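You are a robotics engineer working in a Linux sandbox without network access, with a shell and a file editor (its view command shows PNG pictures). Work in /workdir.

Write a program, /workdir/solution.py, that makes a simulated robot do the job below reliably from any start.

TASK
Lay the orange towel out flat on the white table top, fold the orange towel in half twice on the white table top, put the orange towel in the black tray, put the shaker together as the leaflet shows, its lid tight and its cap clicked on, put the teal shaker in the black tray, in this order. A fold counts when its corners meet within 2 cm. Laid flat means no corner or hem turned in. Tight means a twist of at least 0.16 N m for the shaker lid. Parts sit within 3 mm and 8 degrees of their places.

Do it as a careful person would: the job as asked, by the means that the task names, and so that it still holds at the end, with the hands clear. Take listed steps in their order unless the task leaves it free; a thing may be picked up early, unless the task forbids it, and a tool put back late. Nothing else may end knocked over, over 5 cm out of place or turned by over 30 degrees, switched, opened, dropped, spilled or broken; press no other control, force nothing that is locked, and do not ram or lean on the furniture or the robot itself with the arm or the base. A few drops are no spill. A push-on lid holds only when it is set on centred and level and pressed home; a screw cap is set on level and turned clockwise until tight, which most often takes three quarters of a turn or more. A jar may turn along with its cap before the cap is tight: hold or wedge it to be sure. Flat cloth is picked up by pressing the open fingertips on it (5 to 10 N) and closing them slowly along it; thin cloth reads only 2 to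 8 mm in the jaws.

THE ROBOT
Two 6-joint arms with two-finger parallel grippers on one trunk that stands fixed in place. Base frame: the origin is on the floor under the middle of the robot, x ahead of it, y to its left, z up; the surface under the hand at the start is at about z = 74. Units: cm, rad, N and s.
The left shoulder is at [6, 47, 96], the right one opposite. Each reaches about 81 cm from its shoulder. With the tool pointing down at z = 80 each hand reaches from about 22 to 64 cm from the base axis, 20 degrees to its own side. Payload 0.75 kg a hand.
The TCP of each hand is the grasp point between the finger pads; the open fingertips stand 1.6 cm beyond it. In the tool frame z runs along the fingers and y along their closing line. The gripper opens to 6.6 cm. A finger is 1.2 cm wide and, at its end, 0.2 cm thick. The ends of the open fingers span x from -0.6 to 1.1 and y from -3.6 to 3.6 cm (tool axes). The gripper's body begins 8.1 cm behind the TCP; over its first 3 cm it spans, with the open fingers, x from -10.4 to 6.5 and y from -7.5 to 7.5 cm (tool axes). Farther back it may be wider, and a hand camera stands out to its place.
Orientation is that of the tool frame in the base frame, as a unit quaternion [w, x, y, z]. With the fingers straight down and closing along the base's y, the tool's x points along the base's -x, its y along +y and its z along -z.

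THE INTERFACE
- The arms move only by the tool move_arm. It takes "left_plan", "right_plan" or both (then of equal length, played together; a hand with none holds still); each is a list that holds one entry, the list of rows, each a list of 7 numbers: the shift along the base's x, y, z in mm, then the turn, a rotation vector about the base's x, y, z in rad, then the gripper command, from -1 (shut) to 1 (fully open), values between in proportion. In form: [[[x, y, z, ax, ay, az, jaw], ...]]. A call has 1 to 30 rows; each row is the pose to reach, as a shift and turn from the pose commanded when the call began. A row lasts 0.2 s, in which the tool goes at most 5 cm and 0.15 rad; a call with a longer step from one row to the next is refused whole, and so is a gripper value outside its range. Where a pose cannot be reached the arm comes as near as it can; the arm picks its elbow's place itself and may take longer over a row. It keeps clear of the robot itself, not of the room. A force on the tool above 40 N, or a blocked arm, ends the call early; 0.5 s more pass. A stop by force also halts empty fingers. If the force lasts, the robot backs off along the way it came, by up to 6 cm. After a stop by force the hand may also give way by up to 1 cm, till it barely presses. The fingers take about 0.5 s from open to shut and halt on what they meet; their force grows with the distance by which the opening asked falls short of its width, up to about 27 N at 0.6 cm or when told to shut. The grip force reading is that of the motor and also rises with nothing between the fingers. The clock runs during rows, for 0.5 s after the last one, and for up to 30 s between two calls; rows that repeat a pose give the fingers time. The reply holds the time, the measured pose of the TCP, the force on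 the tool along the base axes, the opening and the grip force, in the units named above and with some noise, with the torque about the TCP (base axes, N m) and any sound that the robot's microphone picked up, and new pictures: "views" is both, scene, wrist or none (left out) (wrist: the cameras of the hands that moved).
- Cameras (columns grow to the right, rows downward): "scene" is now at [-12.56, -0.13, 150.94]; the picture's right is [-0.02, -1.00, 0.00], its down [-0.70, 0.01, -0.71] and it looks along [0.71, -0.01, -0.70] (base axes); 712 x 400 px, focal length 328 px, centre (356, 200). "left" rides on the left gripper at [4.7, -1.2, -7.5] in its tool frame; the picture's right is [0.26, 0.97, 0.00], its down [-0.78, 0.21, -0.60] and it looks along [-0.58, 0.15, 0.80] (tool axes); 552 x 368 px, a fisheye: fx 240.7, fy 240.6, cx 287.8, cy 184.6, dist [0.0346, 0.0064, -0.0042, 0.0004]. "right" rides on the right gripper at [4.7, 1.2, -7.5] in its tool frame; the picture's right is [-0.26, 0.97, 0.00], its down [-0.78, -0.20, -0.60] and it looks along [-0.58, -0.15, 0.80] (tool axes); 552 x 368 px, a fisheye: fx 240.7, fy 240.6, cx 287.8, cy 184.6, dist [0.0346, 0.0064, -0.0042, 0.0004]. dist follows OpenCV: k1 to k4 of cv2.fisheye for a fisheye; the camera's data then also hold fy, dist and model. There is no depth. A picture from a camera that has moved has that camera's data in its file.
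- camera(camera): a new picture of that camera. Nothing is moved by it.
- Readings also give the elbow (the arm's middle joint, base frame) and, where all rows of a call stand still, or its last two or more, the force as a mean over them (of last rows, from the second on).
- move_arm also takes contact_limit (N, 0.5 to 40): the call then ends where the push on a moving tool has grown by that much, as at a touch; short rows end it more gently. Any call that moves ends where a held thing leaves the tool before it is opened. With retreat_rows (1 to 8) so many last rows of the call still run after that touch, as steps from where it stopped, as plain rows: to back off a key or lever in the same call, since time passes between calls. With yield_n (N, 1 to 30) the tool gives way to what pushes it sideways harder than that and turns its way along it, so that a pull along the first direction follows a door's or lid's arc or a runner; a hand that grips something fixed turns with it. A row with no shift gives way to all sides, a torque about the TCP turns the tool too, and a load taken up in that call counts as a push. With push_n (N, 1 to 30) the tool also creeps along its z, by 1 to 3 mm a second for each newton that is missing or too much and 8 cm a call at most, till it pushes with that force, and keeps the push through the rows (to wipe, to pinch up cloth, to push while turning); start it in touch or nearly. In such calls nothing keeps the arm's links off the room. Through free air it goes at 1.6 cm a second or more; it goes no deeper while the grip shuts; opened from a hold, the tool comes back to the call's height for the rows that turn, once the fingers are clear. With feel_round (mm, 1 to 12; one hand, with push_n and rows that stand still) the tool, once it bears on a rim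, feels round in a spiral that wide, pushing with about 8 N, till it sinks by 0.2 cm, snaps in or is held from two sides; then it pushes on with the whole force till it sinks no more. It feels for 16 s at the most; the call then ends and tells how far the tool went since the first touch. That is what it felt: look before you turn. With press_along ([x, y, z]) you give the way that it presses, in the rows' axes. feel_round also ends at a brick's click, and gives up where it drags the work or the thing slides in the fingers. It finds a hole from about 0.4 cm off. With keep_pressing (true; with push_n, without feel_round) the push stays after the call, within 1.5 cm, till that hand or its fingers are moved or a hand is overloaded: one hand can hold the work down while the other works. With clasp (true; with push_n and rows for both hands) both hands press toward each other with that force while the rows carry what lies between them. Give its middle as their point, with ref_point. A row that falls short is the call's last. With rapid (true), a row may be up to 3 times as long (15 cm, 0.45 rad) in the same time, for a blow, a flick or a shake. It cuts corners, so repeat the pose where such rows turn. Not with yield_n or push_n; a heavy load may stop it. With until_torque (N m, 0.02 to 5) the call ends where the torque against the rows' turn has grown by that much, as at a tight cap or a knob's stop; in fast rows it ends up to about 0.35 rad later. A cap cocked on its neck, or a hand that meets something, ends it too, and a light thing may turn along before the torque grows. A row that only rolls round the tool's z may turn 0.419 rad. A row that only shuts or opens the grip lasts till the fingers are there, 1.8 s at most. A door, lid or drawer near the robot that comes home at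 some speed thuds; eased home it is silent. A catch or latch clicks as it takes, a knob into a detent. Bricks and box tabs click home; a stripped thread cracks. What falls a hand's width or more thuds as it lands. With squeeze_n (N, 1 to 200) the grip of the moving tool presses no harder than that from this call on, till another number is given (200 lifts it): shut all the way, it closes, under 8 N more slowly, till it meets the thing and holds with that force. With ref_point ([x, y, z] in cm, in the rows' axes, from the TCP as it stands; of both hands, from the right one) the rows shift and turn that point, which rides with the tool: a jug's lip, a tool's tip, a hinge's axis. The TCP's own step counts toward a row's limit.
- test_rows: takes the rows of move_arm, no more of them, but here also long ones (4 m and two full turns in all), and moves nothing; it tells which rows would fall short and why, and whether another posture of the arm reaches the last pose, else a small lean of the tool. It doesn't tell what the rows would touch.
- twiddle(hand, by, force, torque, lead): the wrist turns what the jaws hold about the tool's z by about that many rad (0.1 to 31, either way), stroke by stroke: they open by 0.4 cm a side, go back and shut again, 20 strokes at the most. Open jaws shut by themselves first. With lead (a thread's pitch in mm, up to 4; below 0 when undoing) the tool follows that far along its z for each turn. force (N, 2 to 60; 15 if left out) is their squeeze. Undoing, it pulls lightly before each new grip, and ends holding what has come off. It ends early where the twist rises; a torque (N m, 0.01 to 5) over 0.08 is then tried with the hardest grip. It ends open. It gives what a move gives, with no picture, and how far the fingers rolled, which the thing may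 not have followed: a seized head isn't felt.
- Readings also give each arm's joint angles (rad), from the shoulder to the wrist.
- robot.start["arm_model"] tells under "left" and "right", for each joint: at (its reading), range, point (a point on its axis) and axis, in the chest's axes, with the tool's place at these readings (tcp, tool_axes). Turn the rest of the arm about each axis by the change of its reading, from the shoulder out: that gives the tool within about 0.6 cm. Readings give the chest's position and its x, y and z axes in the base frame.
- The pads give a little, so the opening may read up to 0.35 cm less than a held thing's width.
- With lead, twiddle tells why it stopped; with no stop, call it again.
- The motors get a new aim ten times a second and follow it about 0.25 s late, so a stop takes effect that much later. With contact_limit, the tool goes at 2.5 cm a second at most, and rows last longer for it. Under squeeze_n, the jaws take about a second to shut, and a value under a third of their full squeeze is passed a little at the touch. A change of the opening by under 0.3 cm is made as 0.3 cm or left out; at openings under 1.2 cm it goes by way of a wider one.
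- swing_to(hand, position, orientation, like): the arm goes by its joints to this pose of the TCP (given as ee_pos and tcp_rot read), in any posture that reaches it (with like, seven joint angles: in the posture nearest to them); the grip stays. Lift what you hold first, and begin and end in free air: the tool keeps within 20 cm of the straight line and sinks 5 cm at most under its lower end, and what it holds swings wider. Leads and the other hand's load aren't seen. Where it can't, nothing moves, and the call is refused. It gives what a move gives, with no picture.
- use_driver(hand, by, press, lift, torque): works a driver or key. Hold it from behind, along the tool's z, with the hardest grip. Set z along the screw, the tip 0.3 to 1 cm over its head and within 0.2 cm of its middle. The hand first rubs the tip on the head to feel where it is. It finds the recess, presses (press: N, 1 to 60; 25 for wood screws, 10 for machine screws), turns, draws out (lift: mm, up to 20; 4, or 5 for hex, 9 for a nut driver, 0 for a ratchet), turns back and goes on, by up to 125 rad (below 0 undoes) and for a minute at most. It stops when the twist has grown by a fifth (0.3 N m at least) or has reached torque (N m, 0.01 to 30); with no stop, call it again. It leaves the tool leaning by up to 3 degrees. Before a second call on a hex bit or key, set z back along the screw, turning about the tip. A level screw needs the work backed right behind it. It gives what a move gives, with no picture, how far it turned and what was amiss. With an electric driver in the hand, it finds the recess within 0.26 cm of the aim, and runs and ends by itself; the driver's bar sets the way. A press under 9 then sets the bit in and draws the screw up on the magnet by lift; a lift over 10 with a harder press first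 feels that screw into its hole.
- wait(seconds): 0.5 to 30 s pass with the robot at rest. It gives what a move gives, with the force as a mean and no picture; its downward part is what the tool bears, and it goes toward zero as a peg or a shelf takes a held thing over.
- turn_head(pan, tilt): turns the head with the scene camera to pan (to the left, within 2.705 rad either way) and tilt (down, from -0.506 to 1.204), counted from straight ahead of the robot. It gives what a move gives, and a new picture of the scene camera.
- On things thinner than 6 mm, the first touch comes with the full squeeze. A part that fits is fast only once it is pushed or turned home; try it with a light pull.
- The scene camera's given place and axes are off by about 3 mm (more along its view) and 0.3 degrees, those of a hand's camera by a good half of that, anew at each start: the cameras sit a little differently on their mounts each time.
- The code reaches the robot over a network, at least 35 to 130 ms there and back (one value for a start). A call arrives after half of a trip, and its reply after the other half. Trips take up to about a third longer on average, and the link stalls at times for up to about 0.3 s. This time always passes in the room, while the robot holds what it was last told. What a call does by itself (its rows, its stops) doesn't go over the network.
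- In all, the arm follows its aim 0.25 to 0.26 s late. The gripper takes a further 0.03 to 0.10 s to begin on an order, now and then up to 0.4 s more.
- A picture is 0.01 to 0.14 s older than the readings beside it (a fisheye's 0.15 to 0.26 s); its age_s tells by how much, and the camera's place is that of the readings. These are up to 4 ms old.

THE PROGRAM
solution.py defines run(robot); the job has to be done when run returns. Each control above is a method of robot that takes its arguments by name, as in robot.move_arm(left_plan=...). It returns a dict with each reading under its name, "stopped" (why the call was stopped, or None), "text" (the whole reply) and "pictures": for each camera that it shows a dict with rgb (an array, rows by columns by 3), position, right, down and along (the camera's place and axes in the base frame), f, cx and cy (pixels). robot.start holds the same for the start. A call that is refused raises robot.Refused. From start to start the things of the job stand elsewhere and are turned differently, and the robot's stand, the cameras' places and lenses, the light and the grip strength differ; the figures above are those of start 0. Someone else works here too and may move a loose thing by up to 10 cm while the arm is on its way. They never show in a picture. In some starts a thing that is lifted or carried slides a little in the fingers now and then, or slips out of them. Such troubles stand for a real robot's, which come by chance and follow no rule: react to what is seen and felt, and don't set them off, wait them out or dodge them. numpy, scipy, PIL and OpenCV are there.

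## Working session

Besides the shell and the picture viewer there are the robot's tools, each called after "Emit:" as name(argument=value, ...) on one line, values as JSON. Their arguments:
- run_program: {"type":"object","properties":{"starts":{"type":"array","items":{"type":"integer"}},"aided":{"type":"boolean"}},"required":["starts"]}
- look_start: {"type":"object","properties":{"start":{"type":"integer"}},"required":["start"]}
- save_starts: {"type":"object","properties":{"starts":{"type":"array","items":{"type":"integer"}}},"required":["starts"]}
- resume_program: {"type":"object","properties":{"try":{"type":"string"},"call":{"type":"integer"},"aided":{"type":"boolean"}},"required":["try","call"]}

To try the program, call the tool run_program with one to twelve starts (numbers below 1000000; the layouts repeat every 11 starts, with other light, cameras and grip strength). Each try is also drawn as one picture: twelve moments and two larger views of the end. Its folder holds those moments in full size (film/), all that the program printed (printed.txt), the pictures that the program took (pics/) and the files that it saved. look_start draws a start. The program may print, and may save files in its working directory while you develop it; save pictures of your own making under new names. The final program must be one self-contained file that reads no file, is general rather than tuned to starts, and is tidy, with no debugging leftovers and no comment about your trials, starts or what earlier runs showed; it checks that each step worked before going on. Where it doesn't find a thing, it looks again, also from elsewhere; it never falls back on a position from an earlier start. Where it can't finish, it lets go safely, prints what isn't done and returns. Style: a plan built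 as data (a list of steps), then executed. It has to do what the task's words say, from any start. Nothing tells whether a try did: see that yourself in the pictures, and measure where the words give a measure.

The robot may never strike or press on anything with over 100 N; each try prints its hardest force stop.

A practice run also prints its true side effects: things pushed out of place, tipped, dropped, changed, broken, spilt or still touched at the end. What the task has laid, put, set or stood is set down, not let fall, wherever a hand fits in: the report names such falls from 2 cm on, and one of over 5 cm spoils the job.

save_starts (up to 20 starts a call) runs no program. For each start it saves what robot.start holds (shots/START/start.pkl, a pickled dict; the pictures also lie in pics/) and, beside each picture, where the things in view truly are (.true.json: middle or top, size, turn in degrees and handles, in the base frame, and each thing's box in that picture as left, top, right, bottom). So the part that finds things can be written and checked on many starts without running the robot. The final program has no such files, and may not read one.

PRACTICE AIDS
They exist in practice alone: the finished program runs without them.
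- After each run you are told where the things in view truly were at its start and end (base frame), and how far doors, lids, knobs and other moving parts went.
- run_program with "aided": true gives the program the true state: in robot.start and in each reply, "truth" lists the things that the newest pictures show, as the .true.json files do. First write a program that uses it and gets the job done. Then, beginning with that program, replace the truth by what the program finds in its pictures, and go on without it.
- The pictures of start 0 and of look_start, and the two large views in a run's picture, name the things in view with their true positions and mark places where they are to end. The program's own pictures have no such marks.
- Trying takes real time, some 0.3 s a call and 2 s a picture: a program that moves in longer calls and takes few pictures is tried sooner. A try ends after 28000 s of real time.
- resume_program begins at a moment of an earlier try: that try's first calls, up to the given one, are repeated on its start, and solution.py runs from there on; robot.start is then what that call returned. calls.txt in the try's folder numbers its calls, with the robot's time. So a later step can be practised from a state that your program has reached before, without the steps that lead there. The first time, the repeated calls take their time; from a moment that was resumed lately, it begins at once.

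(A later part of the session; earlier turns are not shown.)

```bash
cd /workdir; cat dev/harness.py dev/common.py dev/x6.py dev/lib.py dev/mos.py
```

```text
# ================= development harness =================
import pickle, os, time, traceback
np.set_printoptions(precision=2, suppress=True, linewidth=170)
import builtins
LOG=open('log.txt','w',buffering=1) if os.path.basename(os.getcwd())!='workdir' else None
def print(*a,**k): builtins.print(*a,file=LOG,**k)
class Spy:
    def __init__(s, robot, n=0): s.robot = robot; s.Refused = robot.Refused; s.start = robot.start; s.n = n; s.truth = {}; s.note(robot.start)
    def note(s, r):
        for t in r.get('truth', []): s.truth[t['name']] = t
    def __getattr__(s, name):
        if name.startswith('__'): raise AttributeError(name)
        def f(**k):
            s.n += 1
            r = getattr(s.robot, name)(**k); s.note(r)
            if r.get('stopped'): print('   [%d] %s STOPPED: %s' % (s.n, name, r['stopped']))
            known = ('time', 'left_', 'right_', 'chest', 'head', 'left joints', 'right joints', 'taken', 'stopped', 'stops so far')
            extra = [l for l in r['text'].split('\n') if not l.startswith(known)]
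            if extra: print('   [%d] %s: %s' % (s.n, name, ' | '.join(extra)[:500]))
            return r
        return f
def checkpoint(obj, rig, name):
    spy = rig.robot; rig.robot = None; reply = rig.reply; rig.reply = None
    with open('ck_%s.pkl' % name, 'wb') as f: Pk(f).dump((obj, spy.n))
    rig.robot = spy; rig.reply = reply
    print('== checkpoint', name, 'call', spy.n, 't', reply.get('time'), 'real %.0f' % (time.time() - T0))
class Pk(pickle.Pickler):
    def persistent_id(s, o):
        if isinstance(o, Part): return o.name.upper()
        return o.__name__ if (isinstance(o, type) or callable(o)) and globals().get(getattr(o, '__name__', '')) is o and getattr(o, '__module__', '') == __name__ else None
class Unp(pickle.Unpickler):
    def persistent_load(s, n): return globals()[n]
def restore(path): return Unp(open('/workdir/runs/' + path, 'rb')).load()
SHOT = [0]
def keep(view, name, **extra):
    SHOT[0] += 1; os.makedirs('v', exist_ok=True); base = 'v/%03d_%s' % (SHOT[0], name)
    cv2.imwrite(base + '.png', view.rgb[:, :, ::-1])
    pickle.dump(dict(picture={k: v for k, v in view.picture.items()}, p=view.p, R=view.R, hand=view.hand, **extra), open(base + '.pkl', 'wb'))
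    return view
T0 = time.time()
NAMES={'teal shaker':BOTTLE,'whisk ball':BALL,'carry ring':RING,'yellow strainer':STRAINER,'shaker lid':LID,'spout cap':CAP}
def true_foot(t):
    c=at(t['centre'],t['foot_top_z'][0])
    return c-1.2*heading(t['yaw']) if t['name']=='carry ring' else c
def report(job):
    T=job.rig.robot.truth
    for n,part in NAMES.items():
        f=job.bench.places.get(part)
        print('   ',part.name,f,'score %.2f'%getattr(part,'score',-1),'err',None if f is None or n not in T else (f-true_foot(T[n]))[:2],'tilt',T.get(n,{}).get('tilt'))
    print('    tray',job.bench.tray,T.get('black tray'))
def resume(robot, path):
    job,n=restore(path); job.rig.robot=Spy(robot,n); job.rig.reply=robot.start; return job
def mark(job,name): checkpoint(job,job.rig,name)
_look=Rig.look; _scene=Rig.scene
def look(s,arm): return keep(_look(s,arm),'%s_c%d'%(arm.side,s.robot.n))
def scene(s,picture=None): return _scene(s,picture) if picture is not None else keep(_scene(s),'scene_c%d'%s.robot.n)
Rig.look=look; Rig.scene=scene
def resume_auto(robot, name='spread'):
    """Load the checkpoint of the try whose calls.txt has this time."""
    import glob
    t='%.1f s'%robot.start['time']; found=[]
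    for path in sorted(glob.glob('/workdir/runs/*/ck_%s.pkl'%name)):
        d=os.path.dirname(path)
        if not os.path.exists(d+'/calls.txt'): continue
        ns=[int(l.split()[0]) for l in open(d+'/calls.txt') if ' %s '%t in l]
        if not ns: continue
        try: job,n=Unp(open(path,'rb')).load()
        except Exception: continue
        found.append((sum(norm(a.q-np.array(robot.start[a.side+'_joint angles'])[a.kin.used]) for a in job.rig.arms),path,ns[-1],n,job))
    miss,path,n1,n,job=min(found,key=lambda f:f[:2])
    job.rig.robot=Spy(robot,n1); job.rig.reply=robot.start; print('resumed',path,n1,n,miss)
    if miss>1e-3:
        for arm in job.rig.arms: arm.read(robot.start); arm.loosen()
    return job
FILM=[0]
_call=Rig.call
def call(s,name,**k):
    r=_call(s,name,**k); n=s.robot.n
    TR.write('%d %s t%.1f '%(n,name,r['time'])+' '.join('%s tips %s z %s o %.2f F %s'%(a.side[0],a.tips,a.R[:,2],a.opening,r[a.side+'_ft_force']) for a in s.arms)+'\n')
    if FILM[0] and name in('move_arm','twiddle'):
        for a in s.arms:
            if a.side+'_plan' in k or k.get('hand')==a.side: keep(_look(s,a),'film_%s_c%d'%(a.side,n))
        keep(_scene(s),'film_scene_c%d'%n)
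        for w in FILM[1:]:
            t=s.robot.truth.get(w,{}); print('   film c%d'%n,w,t.get('own_corners') or {k:t.get(k) for k in('centre','yaw','tilt')},t.get('top_z',''),' '.join('%s %s o%.2f'%(a.side[0],a.tips,a.opening) for a in s.arms))
    return r
Rig.call=call
TR=open('trace.txt','w',buffering=1) if LOG else None
def show(r):
    if isinstance(r,dict): return {a.side:show(c) for a,c in r.items()}
    return r if np.isscalar(r) or r is None else (r.point[:2].round(1).tolist(),round(bearing(r.inward)),float(round(r.flaw,2)))
def tw(job, tag):
    rig=job.rig; keep(_scene(rig), tag + '_scene'); t = rig.robot.truth['orange towel']; c=np.array(t['own_corners'])
    print('>>',tag, 'c%d'%rig.robot.n, t['own_corners'], t['lies_open'], t['top_z'], 'open', rig.left.opening, rig.right.opening, 'sides', np.linalg.norm((c-np.roll(c,-1,0))[:,:2],axis=1), 'diag', np.linalg.norm((c-np.roll(c,2,0))[:2,:2],axis=1)); return c
def traced(name):
    f=globals()[name]
    def g(job,*a,**k):
        r=f(job,*a,**k); print(name,'->',show(r)); tw(job,name); return r
    globals()[name]=g
for n in ('trail','stretch','pinch_up','lay_tips'): traced(n)
Rig.heard=""; Job.relaid=0; Job.empty=None; Job.screwed=0.0; Job.twist=0.0; Bench.eye=None
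def gaps(job):
    c=np.array(job.rig.robot.truth['orange towel']['own_corners'])[:,:2]
    return np.sort([norm(a-b) for a,b in itertools.combinations(c,2)])
_me=measures
def measures(o,*a):
    b=o.box(); print('   box',None if b is None else (b[:,:2].round(1).tolist(),sides(b)),[c and round(float(c.flaw),2) for c in o.four_corners()],'area %.0f'%o.area); return _me(o,*a)
_ex=Flap.excess
def excess(s,v):
    e=_ex(s,v); print('     K',s.corner[:2],'reach %.2f excess %.2f'%(s.reach,e)); return e
Flap.excess=excess
_lg=let_go
def let_go(job,*a,**k): tw(job,'before_let_go'); _lg(job,*a,**k); tw(job,'let_go')
LOOSE=[]
def logged(step):
    name=getattr(step.do,'__name__',None) or step.do.keywords['part'].name
    def check(job):
        ok=step.check(job); tw(job,name) if name in('spread','fold_lengthwise','fold_crosswise','stow_towel') else T(job,name,name)
        line='CHECK %s %s c%d t%.0f'%(name,ok,job.rig.robot.n,job.rig.reply.get('time',0))
        if name in('fold_lengthwise','fold_crosswise','stow_towel'): line+=' gaps %s'%gaps(job)[:2 if name=='fold_lengthwise' else 6]
        if name=='spread': line+=' open %s'%job.rig.robot.truth['orange towel']['lies_open']
        print(line)
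        if ok or name in LOOSE: mark(job,name)
        return ok or name in LOOSE
    return step._replace(check=check)
def steps(job,first=0,last=99):
    print('LEFT',[s.name for s in execute(job,[logged(s) for s in PLAN[:last+1]],first)])
def variant(robot,n): return int(round(100*robot.start['left_ee_pos'][0]))%n
def run(robot):
    try: main(robot)
    except Exception: print(traceback.format_exc()); builtins.print(traceback.format_exc().splitlines()[-1])
def T(job,tag,*names):
    keep(_scene(job.rig),tag+'_scene'); t=job.rig.robot.truth
    print('>>',tag,'c%d'%job.rig.robot.n,' | '.join('%s %s z%s y%d t%d'%(n.split()[-1],true_foot(t[n])[:2],t[n]['foot_top_z'][0],t[n]['yaw'],t[n]['tilt']) for n in NAMES if n in t and (NAMES[n].name in names or NAMES[n] is BOTTLE)),'L',job.rig.left.tips,job.rig.left.opening,'R',job.rig.right.p,'F',job.rig.reply['left_ft_force'])
def main(robot):
    global LEAN3
    LEAN3=(25,42)[variant(robot,2)]; print('LEAN3',LEAN3)
    LOOSE[:]=['fold_lengthwise','fold_crosswise','stow_towel']
    PLAN[2]=PLAN[2]._replace(tries=6)
    job=Job(Spy(robot)); steps(job); attempt(job,clear_hands)
    builtins.print('|'.join(l.strip()[:60] for l in open('log.txt') if l.startswith(('LEFT','trouble')))[:400])
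import glob,pickle,json,time,numpy as np
np.set_printoptions(precision=2, suppress=True, linewidth=170)
exec(''.join(open(f).read() for f in sorted(glob.glob('/workdir/src/*.py'))))
def load(f):
    d=pickle.load(open(f,'rb')); v=View(d['picture'],d['p'],d['R'],d.get('hand')); v.extra=d; return v
def shot(n,cam='scene'):
    s=pickle.load(open(f'/workdir/shots/{n}/start.pkl','rb')); v=View(s['pictures'][cam])
    T={t['name']:t for t in json.load(open(f'/workdir/shots/{n}/pics/000_{cam}.true.json'))['things']}
    return v,T
def save(name,im): cv2.imwrite('/workdir/tmp/'+name,im[:,:,::-1] if im.ndim==3 else im)
def mosaic(ims,cols):
    H=max(i.shape[0] for i in ims);W=max(i.shape[1] for i in ims); rows=(len(ims)+cols-1)//cols
    M=np.zeros((rows*H,cols*W,3),np.uint8)
    for k,i in enumerate(ims): M[k//cols*H:k//cols*H+i.shape[0],k%cols*W:k%cols*W+i.shape[1]]=i if i.ndim==3 else i[...,None]
    return M
PAL=np.array([(255,255,255),(150,150,150),(255,0,255),(0,0,0),(255,230,0),(255,110,0),(0,160,160),(0,0,200)],np.uint8)
def draw(im,v,part,foot,axes=np.eye(3),col=(255,0,0),z=1):
    m=part.mask(v,foot,axes,np.zeros(2,int),np.array(v.rgb.shape[1::-1]),z)
    cs,_=cv2.findContours(m,cv2.RETR_LIST,cv2.CHAIN_APPROX_NONE); cv2.drawContours(im,cs,-1,col,1); return im
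NAMES={'teal shaker':BOTTLE,'whisk ball':BALL,'carry ring':RING,'yellow strainer':STRAINER,'shaker lid':LID,'spout cap':CAP}
def true_foot(t):
    c=at(t['centre'],t['foot_top_z'][0])
    return c-1.2*heading(t['yaw']) if t['name']=='carry ring' else c
class _Unp(pickle.Unpickler):
    def persistent_load(s, n): return globals()[n]
def ck(path): return _Unp(open('/workdir/runs/'+path,'rb')).load()[0]
def pic(path):
    d=json.load(open(path[:-4]+'.json')); d=dict(d.get('camera',d)); d['rgb']=cv2.imread(path)[:,:,::-1].copy(); return d
def calviews(run,name='room'):
    """The 17 calibration views of a run, calibrated."""
    job=ck('%s/ck_%s.pkl'%(run,name)); rig=job.rig; views=[]; P='/workdir/runs/%s/pics/'%run
    for arm in rig.arms:
        fs=sorted(glob.glob(P+'*_%s.png'%arm.side)); p0=pic(fs[0]); 
        for f in fs[1:9]:
            d=pic(f); Rc=camera_axes(d); s=arm.sign
            mount=np.array([[0.26*s,0.97,0],[-0.78,0.21*s,-0.6],[-0.58,0.15*s,0.8]]).T; mount=Rotation.from_matrix(mount).as_matrix()
            R=Rc@mount.T; p=np.array(d['position'])-R@[4.7,-1.2*s,-7.5]
            o,sh=arm.offsets,arm.shift; arm.offsets,arm.shift=np.zeros(6),np.zeros(3); q=arm.solve(p,R); arm.offsets,arm.shift=o,sh
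            views.append(arm.view(d,q))
    views.append(rig.scene(pic(sorted(glob.glob(P+'*scene.png'))[1])))
    return job,views
import sys,cv2,numpy as np,glob
# usage: mos.py out cols scale rot180 files...
out,cols,sc,r=sys.argv[1],int(sys.argv[2]),float(sys.argv[3]),int(sys.argv[4])
import os
if os.path.exists(out): os.remove(out)
ims=[]
for f in sys.argv[5:]:
    crop=None
    if ':' in f: f,c=f.split(':'); crop=list(map(int,c.split(',')))
    f=sorted(glob.glob(f))[0]; im=cv2.imread(f)
    if crop: im=im[crop[1]:crop[3],crop[0]:crop[2]]
    if r and 'scene' not in f: im=im[::-1,::-1]
    im=cv2.resize(im,None,fx=sc,fy=sc,interpolation=cv2.INTER_CUBIC if sc>1 else cv2.INTER_AREA)
    cv2.putText(im,f.split('/')[-1][:-4],(2,12),0,0.45,(255,0,255),1)
    ims.append(im)
H=max(i.shape[0] for i in ims);W=max(i.shape[1] for i in ims)
rows=(len(ims)+cols-1)//cols
M=np.zeros((rows*H,cols*W,3),np.uint8)
for k,i in enumerate(ims): M[k//cols*H:k//cols*H+i.shape[0],k%cols*W:k%cols*W+i.shape[1]]=i
cv2.imwrite(out,M)
```

```bash
cd /workdir; cp -r src bak/src_ctx9a; grep -h -A12 "CHECK fold_lengthwise" runs/046_start1[13]/log.txt | cut -c1-210 | grep -v "box\|tw" | head -50; sed -n 1,60p src/c_see.py
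```

```text
CHECK fold_lengthwise False c262 t554 gaps [1.49 2.22]
== checkpoint fold_lengthwise call 262 t 554.5 real 1053
done: fold the towel lengthwise
trouble: the towel's corners are not to be made out
>> fold_lengthwise c265 [[30.3, 19.3, 74.3], [33.0, -24.3, 74.6], [31.7, -22.5, 74.5], [31.4, 20.3, 76.3]] 0.52 76.3 open 3.49 3.49 sides [43.68  2.22 42.8   1.49] diag [41.82 44.63]
CHECK fold_lengthwise False c265 t554 gaps [1.49 2.22]
== checkpoint fold_lengthwise call 265 t 554.5 real 1056
trouble: the towel's corners are not to be made out
>> fold_lengthwise c268 [[30.3, 19.3, 74.3], [33.0, -24.3, 74.6], [31.7, -22.5, 74.5], [31.4, 20.3, 76.3]] 0.52 76.3 open 3.49 3.49 sides [43.68  2.22 42.8   1.49] diag [41.82 44.63]
CHECK fold_lengthwise False c268 t554 gaps [1.49 2.22]
== checkpoint fold_lengthwise call 268 t 554.5 real 1058
trouble: the towel's corners are not to be made out
>> fold_lengthwise c271 [[30.3, 19.3, 74.3], [33.0, -24.3, 74.6], [31.7, -22.5, 74.5], [31.4, 20.3, 76.3]] 0.52 76.3 open 3.49 3.49 sides [43.68  2.22 42.8   1.49] diag [41.82 44.63]
CHECK fold_lengthwise False c271 t554 gaps [1.49 2.22]
== checkpoint fold_lengthwise call 271 t 554.5 real 1060
trouble: the towel's corners are not to be made out
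>> fold_lengthwise c274 [[30.3, 19.3, 74.3], [33.0, -24.3, 74.6], [31.7, -22.5, 74.5], [31.4, 20.3, 76.3]] 0.52 76.3 open 3.49 3.49 sides [43.68  2.22 42.8   1.49] diag [41.82 44.63]
CHECK fold_lengthwise False c274 t554 gaps [1.49 2.22]
== checkpoint fold_lengthwise call 274 t 554.5 real 1062
trouble: the towel's corners are not to be made out
>> fold_lengthwise c277 [[30.3, 19.3, 74.3], [33.0, -24.3, 74.6], [31.7, -22.5, 74.5], [31.4, 20.3, 76.3]] 0.52 76.3 open 3.49 3.49 sides [43.68  2.22 42.8   1.49] diag [41.82 44.63]
CHECK fold_lengthwise False c277 t554 gaps [1.49 2.22]
== checkpoint fold_lengthwise call 277 t 554.5 real 1064
trouble: the towel's corners are not to be made out
>> fold_lengthwise c280 [[30.3, 19.3, 74.3], [33.0, -24.3, 74.6], [31.7, -22.5, 74.5], [31.4, 20.3, 76.3]] 0.52 76.3 open 3.49 3.49 sides [43.68  2.22 42.8   1.49] diag [41.82 44.63]
CHECK fold_lengthwise False c280 t554 gaps [1.49 2.22]
== checkpoint fold_lengthwise call 280 t 554.5 real 1066
LEFT ['fold the towel crosswise', 'put the towel in the tray', 'stand the bottle within reach of both hands', 'put the ball in its place', 'put the ring in its place', 'put the strainer in its place', 'put the 
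--
CHECK fold_lengthwise False c374 t768 gaps [6.82 7.7 ]
== checkpoint fold_lengthwise call 374 t 767.7 real 1355
done: fold the towel lengthwise
pinch_up -> True
>> pinch_up c383 [[38.8, 18.1, 75.7], [41.0, -23.0, 79.6], [35.0, -25.3, 76.4], [32.0, 17.6, 74.3]] 0.47 79.6 open 3.47 0.77 sides [41.16  6.43 43.    6.82] diag [43.57 41.59]
     K [34.28 -3.81] reach 18.80 excess 6.09
     K [34.14 -3.91] reach 18.80 excess 0.91
     K [34.23 -3.88] reach 19.62 excess 0.83
     K [34.11 -3.79] reach 20.36 excess 0.53
     K [34.27 -3.84] reach 20.84 excess -0.00
>> before_let_go c397 [[41.0, -3.1, 75.6], [41.1, -4.3, 79.2], [35.6, -3.9, 76.5], [34.2, -3.4, 74.3]] 0.25 79.7 open 3.47 0.75 sides [1.2  5.51 1.49 6.81] diag [5.46 6.96]
>> let_go c400 [[40.9, -3.1, 75.4], [41.3, -1.4, 76.3], [35.6, -3.6, 75.3], [34.1, -3.3, 74.3]] 0.25 78.7 open 3.47 3.98 sides [1.75 6.11 1.53 6.8 ] diag [5.32 7.45]


# ---------------------------------------------------------------- seeing

WHITE, GREY, WIRE, BLACK, YELLOW, ORANGE, TEAL, HIDDEN = range(8)


def disc(radius):
    return cv2.getStructuringElement(cv2.MORPH_ELLIPSE, (2 * int(round(radius)) + 1,) * 2)


def colours(view):
    """A label for each pixel, judged against the white of the table."""
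    rgb = cv2.GaussianBlur(view.rgb.astype(np.float32), (0, 0), 0.6)
    light = rgb.mean(2)
    plain = np.ptp(rgb, axis=2) <= 0.3 * rgb.max(2)
    bright = plain & (light >= 0.75 * np.percentile(light[plain], 98))
    r, g, b = np.moveaxis(rgb / np.median(rgb[bright], axis=0), 2, 0)
    top, low = np.maximum(np.maximum(r, g), b), np.minimum(np.minimum(r, g), b)
    labels = np.where((low > 0.62) & (top - low < 0.2 * top), WHITE, GREY).astype(np.uint8)
    thin = cv2.morphologyEx(low, cv2.MORPH_BLACKHAT, disc(7)) > 0.09
    wire = cv2.morphologyEx((thin & (top - low < 0.12)).astype(np.uint8), cv2.MORPH_CLOSE, disc(3))
    labels[wire > 0] = WIRE
    dark = (top < 0.5) & (top - low < 0.11)
    labels[cv2.morphologyEx(dark.astype(np.uint8), cv2.MORPH_OPEN, disc(3)) > 0] = BLACK
    warm = (r - b > 0.33 * r) & (r - b > 0.1) & (r > 0.9 * g)
    labels[warm] = np.where(g - b > 0.64 * (r - b), YELLOW, ORANGE)[warm]
    labels[(g - r > 0.32 * g) & (g - r > 0.045) & (abs(b - g) < 0.2 * g)] = TEAL
    if view.fisheye:
        rows, columns = np.indices(labels.shape)
        labels[np.hypot(columns - view.centre[0], rows - view.centre[1]) > 1.08 * view.focal[0]] = HIDDEN
    return labels


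def paint(image, outlines, value=1):
    """Fill the solid that runs through these projected cross-sections."""
    fixed = np.round(np.clip(outlines, -3000, 3000) * 16).astype(np.int32)
    for a, b in zip(fixed, fixed[1:]):
        cv2.fillConvexPoly(image, cv2.convexHull(np.vstack([a, b])), value, cv2.LINE_8, 4)
    return image


def finger_sections(opening):
    """Cross-sections that enclose each finger, in the tool frame."""
    shape = ((1.75, 0.7, 0.5), (0.0, 1.1, 1.3), (-2.0, 1.6, 2.6), (-4.0, 2.2, 5.0), (-6.0, 2.6, 6.0))
    return [np.array([[(PAD + x, side * (opening / 2 + y), z) for x in (-half, 0, half) for y in (-0.2, depth)]
                      for z, half, depth in shape]) for side in (-1, 1)]


def labelled(view):
    """The colour labels of a view, with the hand's own fingers marked as hiding things."""
    if view.labels is None:
        view.labels = colours(view)
        if view.hand is not None:
            p, R, opening = view.hand
            for sections in finger_sections(opening):
                paint(view.labels, view.project(p + sections @ R.T), HIDDEN)
    return view.labels
```

```bash
cd /workdir; cat src/h_shaker.py
```

```text
# ---------------------------------------------------------------- building the shaker

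# part: how high its foot is over the table where it meets the bottle, and where it sits
SEATS = {BALL: (15.0, 14.3), RING: (15.0, 12.75), STRAINER: (15.0, 14.2), LID: (15.1, 14.35), CAP: (18.35, 17.25)}
HOPS = [(0.0, 0)] * 2 + [(0.15, way) for way in (0, 180, 90, 270)] + [(0.3, way) for way in (45, 225, 135, 315)]
THREAD = (0.7, 9.4)       # the lid goes down by so many cm, in so many rad
TIGHT = 0.175             # N m
WAIST, CHEST = 7.0, 10.0  # how high the bottle is held while it is built, and while it is carried


def site(bench):
    """Where the shaker is built: the left hand reaches it from above, the right one from the side."""
    return zone_point(bench, 7.0, 8.0, 0.0)


def print_bearing(view, foot):
    """The bearing at which the bottle's column of figures stands."""
    bearings, heights = bearing(view.p - foot) + np.arange(-66, 67), np.arange(2.05, 12.5, 0.1)
    wall = foot + BOTTLE.radius * np.array([heading(b) for b in bearings]) + heights[:, None, None] * UP
    red = view.sample(view.rgb[..., 0].astype(np.float32), view.project(wall))
    figures = np.cos(2 * np.pi * (heights - 3.1) / 2.09) @ (red - ndimage.gaussian_filter1d(red, 10, axis=0))
    return float(bearings[np.argmax(ndimage.gaussian_filter1d(figures, 13, mode="constant"))])


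def stand_bottle(job):
    """Stand the bottle at the site, its figures turned to where the right hand will come from."""
    bench, spot = job.bench, site(job.bench)
    make_room(job, PARTS[1:])
    for _ in range(3):
        bench.park()
        scene, wanted = job.rig.scene(), 0.0
        if BOTTLE in bench.places and bench.spot_again(BOTTLE, scene) is not None:
            wanted = wrap(job.rig.right.outward(spot) + 170 - print_bearing(scene, bench.places[BOTTLE]))
            if at_site(job) and abs(wanted) < 35:
                return
        pick(job, BOTTLE)
        R = turned_for(job, spot, wanted)
        if R is None:
            raise Trouble("the bottle cannot be stood where the shaker is to be built")
        put_down(job, spot, R)


def at_site(job):
    return BOTTLE in job.bench.places and norm(job.bench.places[BOTTLE] - site(job.bench)) < 3


def side_pose(arm, foot, height, back=0.0):
    """The hand lying nearly level, round the bottle's body or so far short of it."""
    outward = arm.outward(foot)
    R = tool(outward, 80 - 1.7 * np.clip(height - WAIST, 0, 3))
    return foot + height * UP - PAD * R[:, 0] - back * heading(outward), R


def hold_bottle(job):
    """Take the standing bottle from the side with the right hand, and press it onto the table."""
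    rig, bench, arm = job.rig, job.bench, job.rig.right
    for _ in range(4):
        find_bottle(job)
        foot = bench.places[BOTTLE]
        if arm.q[4] > 0:
            bench.go(arm, side_pose(arm, foot, 23, 11)[0], tool(arm.outward(foot), 35), opening=FULL_OPENING)
            rig.swing(arm, *side_pose(arm, foot, 23, 11))
        for back in (8, 8, 4):
            rig.settle(arm, *side_pose(arm, foot, WAIST, back), within=0.15)
            view = rig.look(arm)
            before, foot = foot, bench.spot_again(BOTTLE, view)
            print('   right sees', foot, foot is not None and BOTTLE.match(view, foot))
            if foot is None or back == 4 and norm(foot - before) > 1.0:
                break
            if back == 8:
                job.eye = print_bearing(view, foot) + 78.5
        else:
            rig.settle(arm, *side_pose(arm, foot, WAIST), within=0.15, speed=4)
            if clasp_bottle(job):
                rig.steer(arm, arm.bearing_down(6.0), 4)
                return
        release_bottle(job)
        bench.park(arm)
    raise Trouble("the right hand does not get hold of the bottle")


def find_bottle(job):
    bench = job.bench
    if BOTTLE not in bench.places or LID not in job.fitted and bench.spot_again(BOTTLE, job.rig.scene()) is None:
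        if not bench.find_parts(bench.look_around(), [BOTTLE]):
            raise Trouble("the bottle is not to be found")


def clasp_bottle(job):
    job.rig.grip([job.rig.right], 0.0, rows=5, squeeze_n=200)
    return has_bottle(job)


def has_bottle(job):
    return job.rig.right.holding and abs(job.rig.right.opening - 2 * BOTTLE.radius) < 0.4


def open_round_bottle(job):
    rig, arm = job.rig, job.rig.right
    rig.steer(arm, arm.bearing_down(0.0), 3)
    rig.grip([arm], FULL_OPENING, rows=6)


def release_bottle(job):
    arm = job.rig.right
    open_round_bottle(job)
    job.rig.move(arm, arm.p - 7 * heading(arm.outward(arm.p)), speed=5)


def bottle_foot(job):
    """The table point under the mouth of the held bottle."""
    return at(job.rig.right.p + job.rig.right.R @ job.mouth, TABLE)


def seat_of(job, part):
    """How high the part's foot is once it is on."""
    sunk = THREAD[0] * min(job.screwed / THREAD[1], 1.0) if part is LID else 0.0
    return 0.0 if part is BOTTLE else SEATS[part][1] - sunk


def look_from_above(job, height=BOTTLE.height):
    """The left hand's view of the bottle's top, from where it brings the parts."""
    arm, foot = job.rig.left, job.bench.places[BOTTLE]
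    R = tool(arm.outward(foot))
    job.bench.go(arm, foot + (height + 2.5) * UP - R @ TIPS, R, opening=FULL_OPENING)
    return job.rig.look(arm)


def look_inside(job):
    """How bright the bottle's floor is, seen straight down its mouth, against the table."""
    arm, foot = job.rig.left, bottle_foot(job)
    R = tool(arm.outward(foot) + 80)
    job.bench.go(arm, foot + 27.5 * UP - R @ (arm.camera_p - [0.8, 0, 0]), R)
    view = job.rig.look(arm)
    green = view.rgb[..., 1].astype(np.float32)
    floor = foot + 2 * UP + np.linspace(0.3, 1.8, 8)[:, None, None] * Part.CIRCLE
    return float(view.sample(green, view.project(floor)).mean() / np.median(green[labelled(view) == WHITE]))


def steady_bottle(job):
    """Have the right hand hold the bottle, and the left hand's camera find its top."""
    bench, right = job.bench, job.rig.right
    if not has_bottle(job):
        make_room(job, [part for part in job.loose() if part is not BOTTLE])
        bench.park()
        hold_bottle(job)
    elif job.fitted[-1:] == [STRAINER]:       # it hides the mouth, and lies in it with some play
        return
    top = next(part for part in (LID, STRAINER, BOTTLE) if part in job.fitted + [BOTTLE])
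    foot = seat_of(job, top)
    view = look_from_above(job, foot + top.height)
    seen = top.fit(view, bench.places[BOTTLE] + foot * UP, reach=0.8, fine=0.01)[0]
    print('   top', top.name, seen, top.match(view, seen))
    if top.match(view, seen)[0] < 0.6:
        raise Trouble("the bottle's top is not to be made out")
    bench.places[BOTTLE] = at(seen, TABLE)
    job.mouth = right.R.T @ (at(seen, TABLE + BOTTLE.height) - right.p)


def sight_held(job, adopt=True):
    """Find how the part sits between the fingers: the view, its foot, and by how much it has tipped."""
    arm, (part, foot, axes) = job.rig.left, job.held
    view, (p, R) = job.rig.look(arm), arm.pose()
    shifts = np.c_[R.T, np.zeros((3, 3))]
    tipping = np.r_[-np.cross(0.3 * R[:, 1], part.tips * UP), 0.3 * R[:, 1]]
    plain = part.fit(view, p + R @ foot, R @ axes, shifts[:2], reach=0.7, fine=0.01)
    slid = part.fit(view, *plain, np.vstack([shifts, tipping]), reach=1.0, fine=0.01)
    tipped = np.degrees(norm(logm(slid[1] @ plain[1].T)))
    print('   in hand', part.name, foot, R.T @ (plain[0] - p), R.T @ (slid[0] - p), 'tipped %.1f' % tipped,
          np.array([part.match(view, *plain), part.match(view, *slid)]).ravel())
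    best = slid if part.match(view, *slid)[0] > part.match(view, *plain)[0] + 0.04 else plain
    if adopt:
        if part.match(view, *best)[0] < (0.4 if part is BALL else 0.55):
            raise Trouble(f"the {part.name} does not sit well in the fingers")
        job.held = (part, R.T @ (best[0] - p), R.T @ best[1])
    return view, best[0], tipped


def level(job, R):
    """This tool, tipped so that the held part stands upright."""
    return expm(np.cross(R @ job.held[2][:, 2], UP)) @ R


def bring(job, part):
    """Fetch a part and hold it up beside the bottle's mouth; give the tool's axes for putting it on."""
    rig, bench, arm = job.rig, job.bench, job.rig.left
    pick(job, part)
    outward = arm.outward(bottle_foot(job))
    beside = bottle_foot(job) + 12.5 * heading(outward + 90)
    R = turn(UP, outward - bearing(-arm.R[:, 0])) @ arm.R
    carry(job, beside + 1.5 * UP - R @ job.held[1], R)
    view, foot, _ = sight_held(job)
    if part is RING:
        swing = wrap(job.eye - ring_eye(view, foot))
        R = turn(UP, np.clip(swing, -165, 165)) @ R
    carry(job, beside + (SEATS[part][0] + 2.5) * UP - R @ job.held[1], R)
    sight_held(job)
    return R


def set_on(job, R):
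    """Lower the held part onto its seat, trying again a hair to each side if it stops short."""
    rig, arm, part = job.rig, job.rig.left, job.held[0]
    entry, seat = SEATS[part]

    def pose(height):
        axes = level(job, R)
        return bottle_foot(job) + height * UP + hop - axes @ job.held[1], axes

    def lower(heights, lag):
        for height in heights:
            rig.creep(arm, *pose(height))
            if not holds(arm, part):
                raise Trouble(f"the {part.name} slipped from the fingers")
            print('     miss %.2f' % height, arm.p - pose(height)[0])
            if arm.p[2] > pose(height)[0][2] + lag:
                return False
        return True

    for distance, way in HOPS:
        hop = distance * heading(way)
        for _ in range(3):
            rig.move(arm, *pose(entry + 2.6), speed=6)
            lower(entry + np.array([2.0, 1.5, 1.0, 0.55]), 1.0)
            if norm((arm.p - pose(entry)[0])[:2]) < 0.1:
                break
        entered = lower(entry + np.array([0.15, -0.25, -0.6]), 0.4)
        T(job, 'entry', part.name)
        if entered and part is RING:
            entered = sight_held(job, adopt=False)[2] < 7.0
        if entered:
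            lower(np.linspace(entry - 0.6, seat - (0.0 if part is BALL else 0.35), 2 + int(2 * (entry - seat)))[1:], 0.55)
            T(job, 'seat', part.name); print('     short', arm.p[2] - pose(seat)[0][2])
            if arm.p[2] < pose(seat)[0][2] + 0.4:
                return
        rig.move(arm, at(arm.p, pose(entry + 2.6)[0][2]), speed=3)
        sight_held(job)
    raise Trouble(f"the {part.name} does not go on")


def leave(job):
    """Let go of the part that sits on the bottle."""
    rig, arm, part = job.rig, job.rig.left, job.held[0]
    if part is not BALL:
        rig.steer(arm, arm.bearing_down(2.0), 3)
    rig.grip([arm], gape(part), rows=4)
    job.held = None
    rig.move(arm, at(arm.p, TABLE + SEATS[part][0] + part.height + TIP + 1.0), speed=4)


def roll(job, angle, speed=0.12, **options):
    """Turn only the left wrist, to this angle; less is clockwise."""
    arm = job.rig.left
    return job.rig.steer(arm, np.r_[arm.aim[:5], angle], 1 + int(abs(angle - arm.aim[5]) / speed), **options)


def stroke(job):
    """Turn the gripped lid on; tell the twist that it ends with, over that of its free run."""
    rig, arm = job.rig, job.rig.left
    free = [0.11]
    while arm.q[5] > -2.3:
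        before = arm.q[5]
        ran = roll(job, max(before - 0.6, -2.6), 0.05, until_torque=0.25)
        job.screwed += before - arm.q[5]
        twists = [rig.reply["left_moment"][2]]
        if ran and twists[0] < np.mean(free) + 0.1:
            free.append(twists[0])
            continue
        for _ in range(5):
            roll(job, arm.aim[5] - 0.04, 0.02)
            twists.append(rig.reply["left_moment"][2])
        print('     twists', twists, 'free %.3f' % np.mean(free), 'screwed %.2f' % job.screwed)
        if np.mean(twists[2:]) - np.mean(free) > TIGHT:
            return np.mean(twists[2:]) - np.mean(free)
    return 0.0


def screw_lid(job):
    """Turn the lid clockwise by its spout, stroke by stroke, until it resists."""
    rig, arm = job.rig, job.rig.left
    steady_bottle(job)
    for _ in range(5):
        roll(job, 2.6)
        R = tool(bearing(-arm.R[:, 0]))
        p = grip_pose(LID, bottle_foot(job) + seat_of(job, LID) * UP, R)
        rig.move(arm, p + 1.8 * UP, R, opening=gape(LID))
        if rig.sink(arm, p, R) and rig.grip([arm], 0.0, rows=4) and holds(arm, LID):
            rig.steer(arm, arm.bearing_down(7.0), 3)
            before, job.twist = job.screwed, stroke(job)
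            T(job, 'stroke', 'lid', 'ring')
            if job.twist and job.screwed < 0.6 * THREAD[1]:       # it binds too early: it is cocked
                roll(job, 2.6, 0.05)
                job.screwed, job.twist = before, 0.0
        rig.grip([arm], gape(LID), rows=3)
        rig.move(arm, p + 2.5 * UP, R=tool(bearing(-arm.R[:, 0])), speed=5)
        if job.twist:
            break
    roll(job, 0.0)


def lid_is_tight(job):
    return job.twist > TIGHT and sits(job, LID)


def press_cap(job):
    rig, arm = job.rig, job.rig.left
    for force in (10, 15, 20, 25, 30):
        if "snap" not in rig.heard:
            rig.steer(arm, arm.bearing_down(force), 5); T(job, 'press%d' % force, 'cap')
    if "snap" not in rig.heard:
        raise Trouble("the cap does not click")


def fit(job, part):
    """Put the next part on the bottle."""
    steady_bottle(job)
    if part is BALL and job.empty is None:
        job.empty = look_inside(job)
    R = bring(job, part)
    job.rig.heard = ""
    set_on(job, R)
    if part is CAP:
        press_cap(job)
    leave(job)


def sits(job, part):
    """Whether the left hand's camera shows the part in its place."""
    if part is BALL:
        full = look_inside(job); print('   floor %.3f %.3f' % (job.empty, full))
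        there = full > job.empty + 0.01
    else:
        seat = bottle_foot(job) + seat_of(job, part) * UP
        view = look_from_above(job, max(BOTTLE.height, seat_of(job, part) + part.height))
        seen = part.fit(view, seat, reach=0.6)[0]
        print('   sits', part.name, seen - seat, np.r_[part.match(view, seat), part.match(view, seen)])
        there = norm(seen - seat) < 0.45 and part.match(view, seen)[0] > 0.5
    if there and part not in job.fitted:
        job.fitted.append(part)
    return there


def tray_spot(job):
    """The spot in the far half of the tray that lies clearest of its rim and of the towel."""
    bench, scene = job.bench, job.rig.scene()
    bench.follow_tray(scene)
    grid = Grid.around(bench.tray[0], 22, 0.25)
    towel = grid.seen(scene, labelled(scene) == ORANGE, TABLE + 2.5) > 0.5
    towel = cv2.morphologyEx(towel.astype(np.uint8), cv2.MORPH_OPEN, disc(2))
    room = np.minimum(ndimage.distance_transform_edt(1 - towel) * grid.step, -bench.off_tray(grid.points) - 1.0)
    own = (grid.points - bench.tray[0]) @ turn(UP, bench.tray[1])
    score = np.where(own[..., 0] > 6, np.minimum(room, 5.5) + 0.02 * own[..., 0] - 0.01 * abs(own[..., 1]), -9)
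    best = np.unravel_index(np.argmax(score), room.shape)
    print('   tray', bench.tray, 'spot', grid.points[best], room[best])
    return grid.points[best] + TRAY_FLOOR * UP


def stow_shaker(job):
    """Carry the shaker by its body to the free end of the tray."""
    rig, bench, arm = job.rig, job.bench, job.rig.right

    def carry_along(points):
        going = rig.follow({arm: [side_pose(arm, point, grasp) for point in points]}, speed=7)
        bench.places[BOTTLE] = at(arm.p + PAD * arm.R[:, 0], TABLE)
        if not going or not has_bottle(job):
            raise Trouble("the shaker slipped from the fingers")

    bench.park()
    if not has_bottle(job):
        hold_bottle(job)
    start = at(arm.p + PAD * arm.R[:, 0], TABLE)
    open_round_bottle(job)
    rig.settle(arm, *side_pose(arm, start, CHEST), speed=3, within=0.15)
    if not clasp_bottle(job):
        raise Trouble("the right hand lost the shaker")
    T(job, 'regrip', 'ring')
    grasp, spot = arm.p[2] - TABLE, tray_spot(job)
    way = np.linspace(start, at(spot, TABLE), 13)
    carry_along(way + np.where(bench.off_tray(way) > 10, 1.5, 5.0)[:, None] * UP)
    T(job, 'over', 'ring')
    middle = bench.tray[0]
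    again = tray_spot(job)
    if norm(bench.tray[0] - middle) > 2.5:
        spot = again
        carry_along([at(spot, TABLE + 5.0)])
    carry_along([spot + 1.0 * UP])
    rig.move(arm, *side_pose(arm, spot - 0.7 * UP, grasp), speed=2, free=False)
    T(job, 'down', 'ring')
    release_bottle(job)


def shaker_in_tray(job):
    view, foot = job.rig.look(job.rig.right), job.bench.places[BOTTLE] + TRAY_FLOOR * UP
    foot = BOTTLE.fit(view, foot)[0]
    print('   stands', foot, BOTTLE.match(view, foot))
    job.bench.park()
    job.bench.find_tray(job.rig.scene())
    return min(BOTTLE.match(view, foot)) > 0.5 and job.bench.off_tray(foot) < -BOTTLE.radius


def drop_shaker(job):
    """Stand the shaker down if the right hand still holds it, and take that hand away."""
    arm = job.rig.right
    if has_bottle(job):
        foot = at(arm.p + PAD * arm.R[:, 0], TABLE)
        job.rig.move(arm, *side_pose(arm, foot, min(arm.p[2] - TABLE, CHEST - 0.7)), speed=2, free=False)
    release_bottle(job)
```

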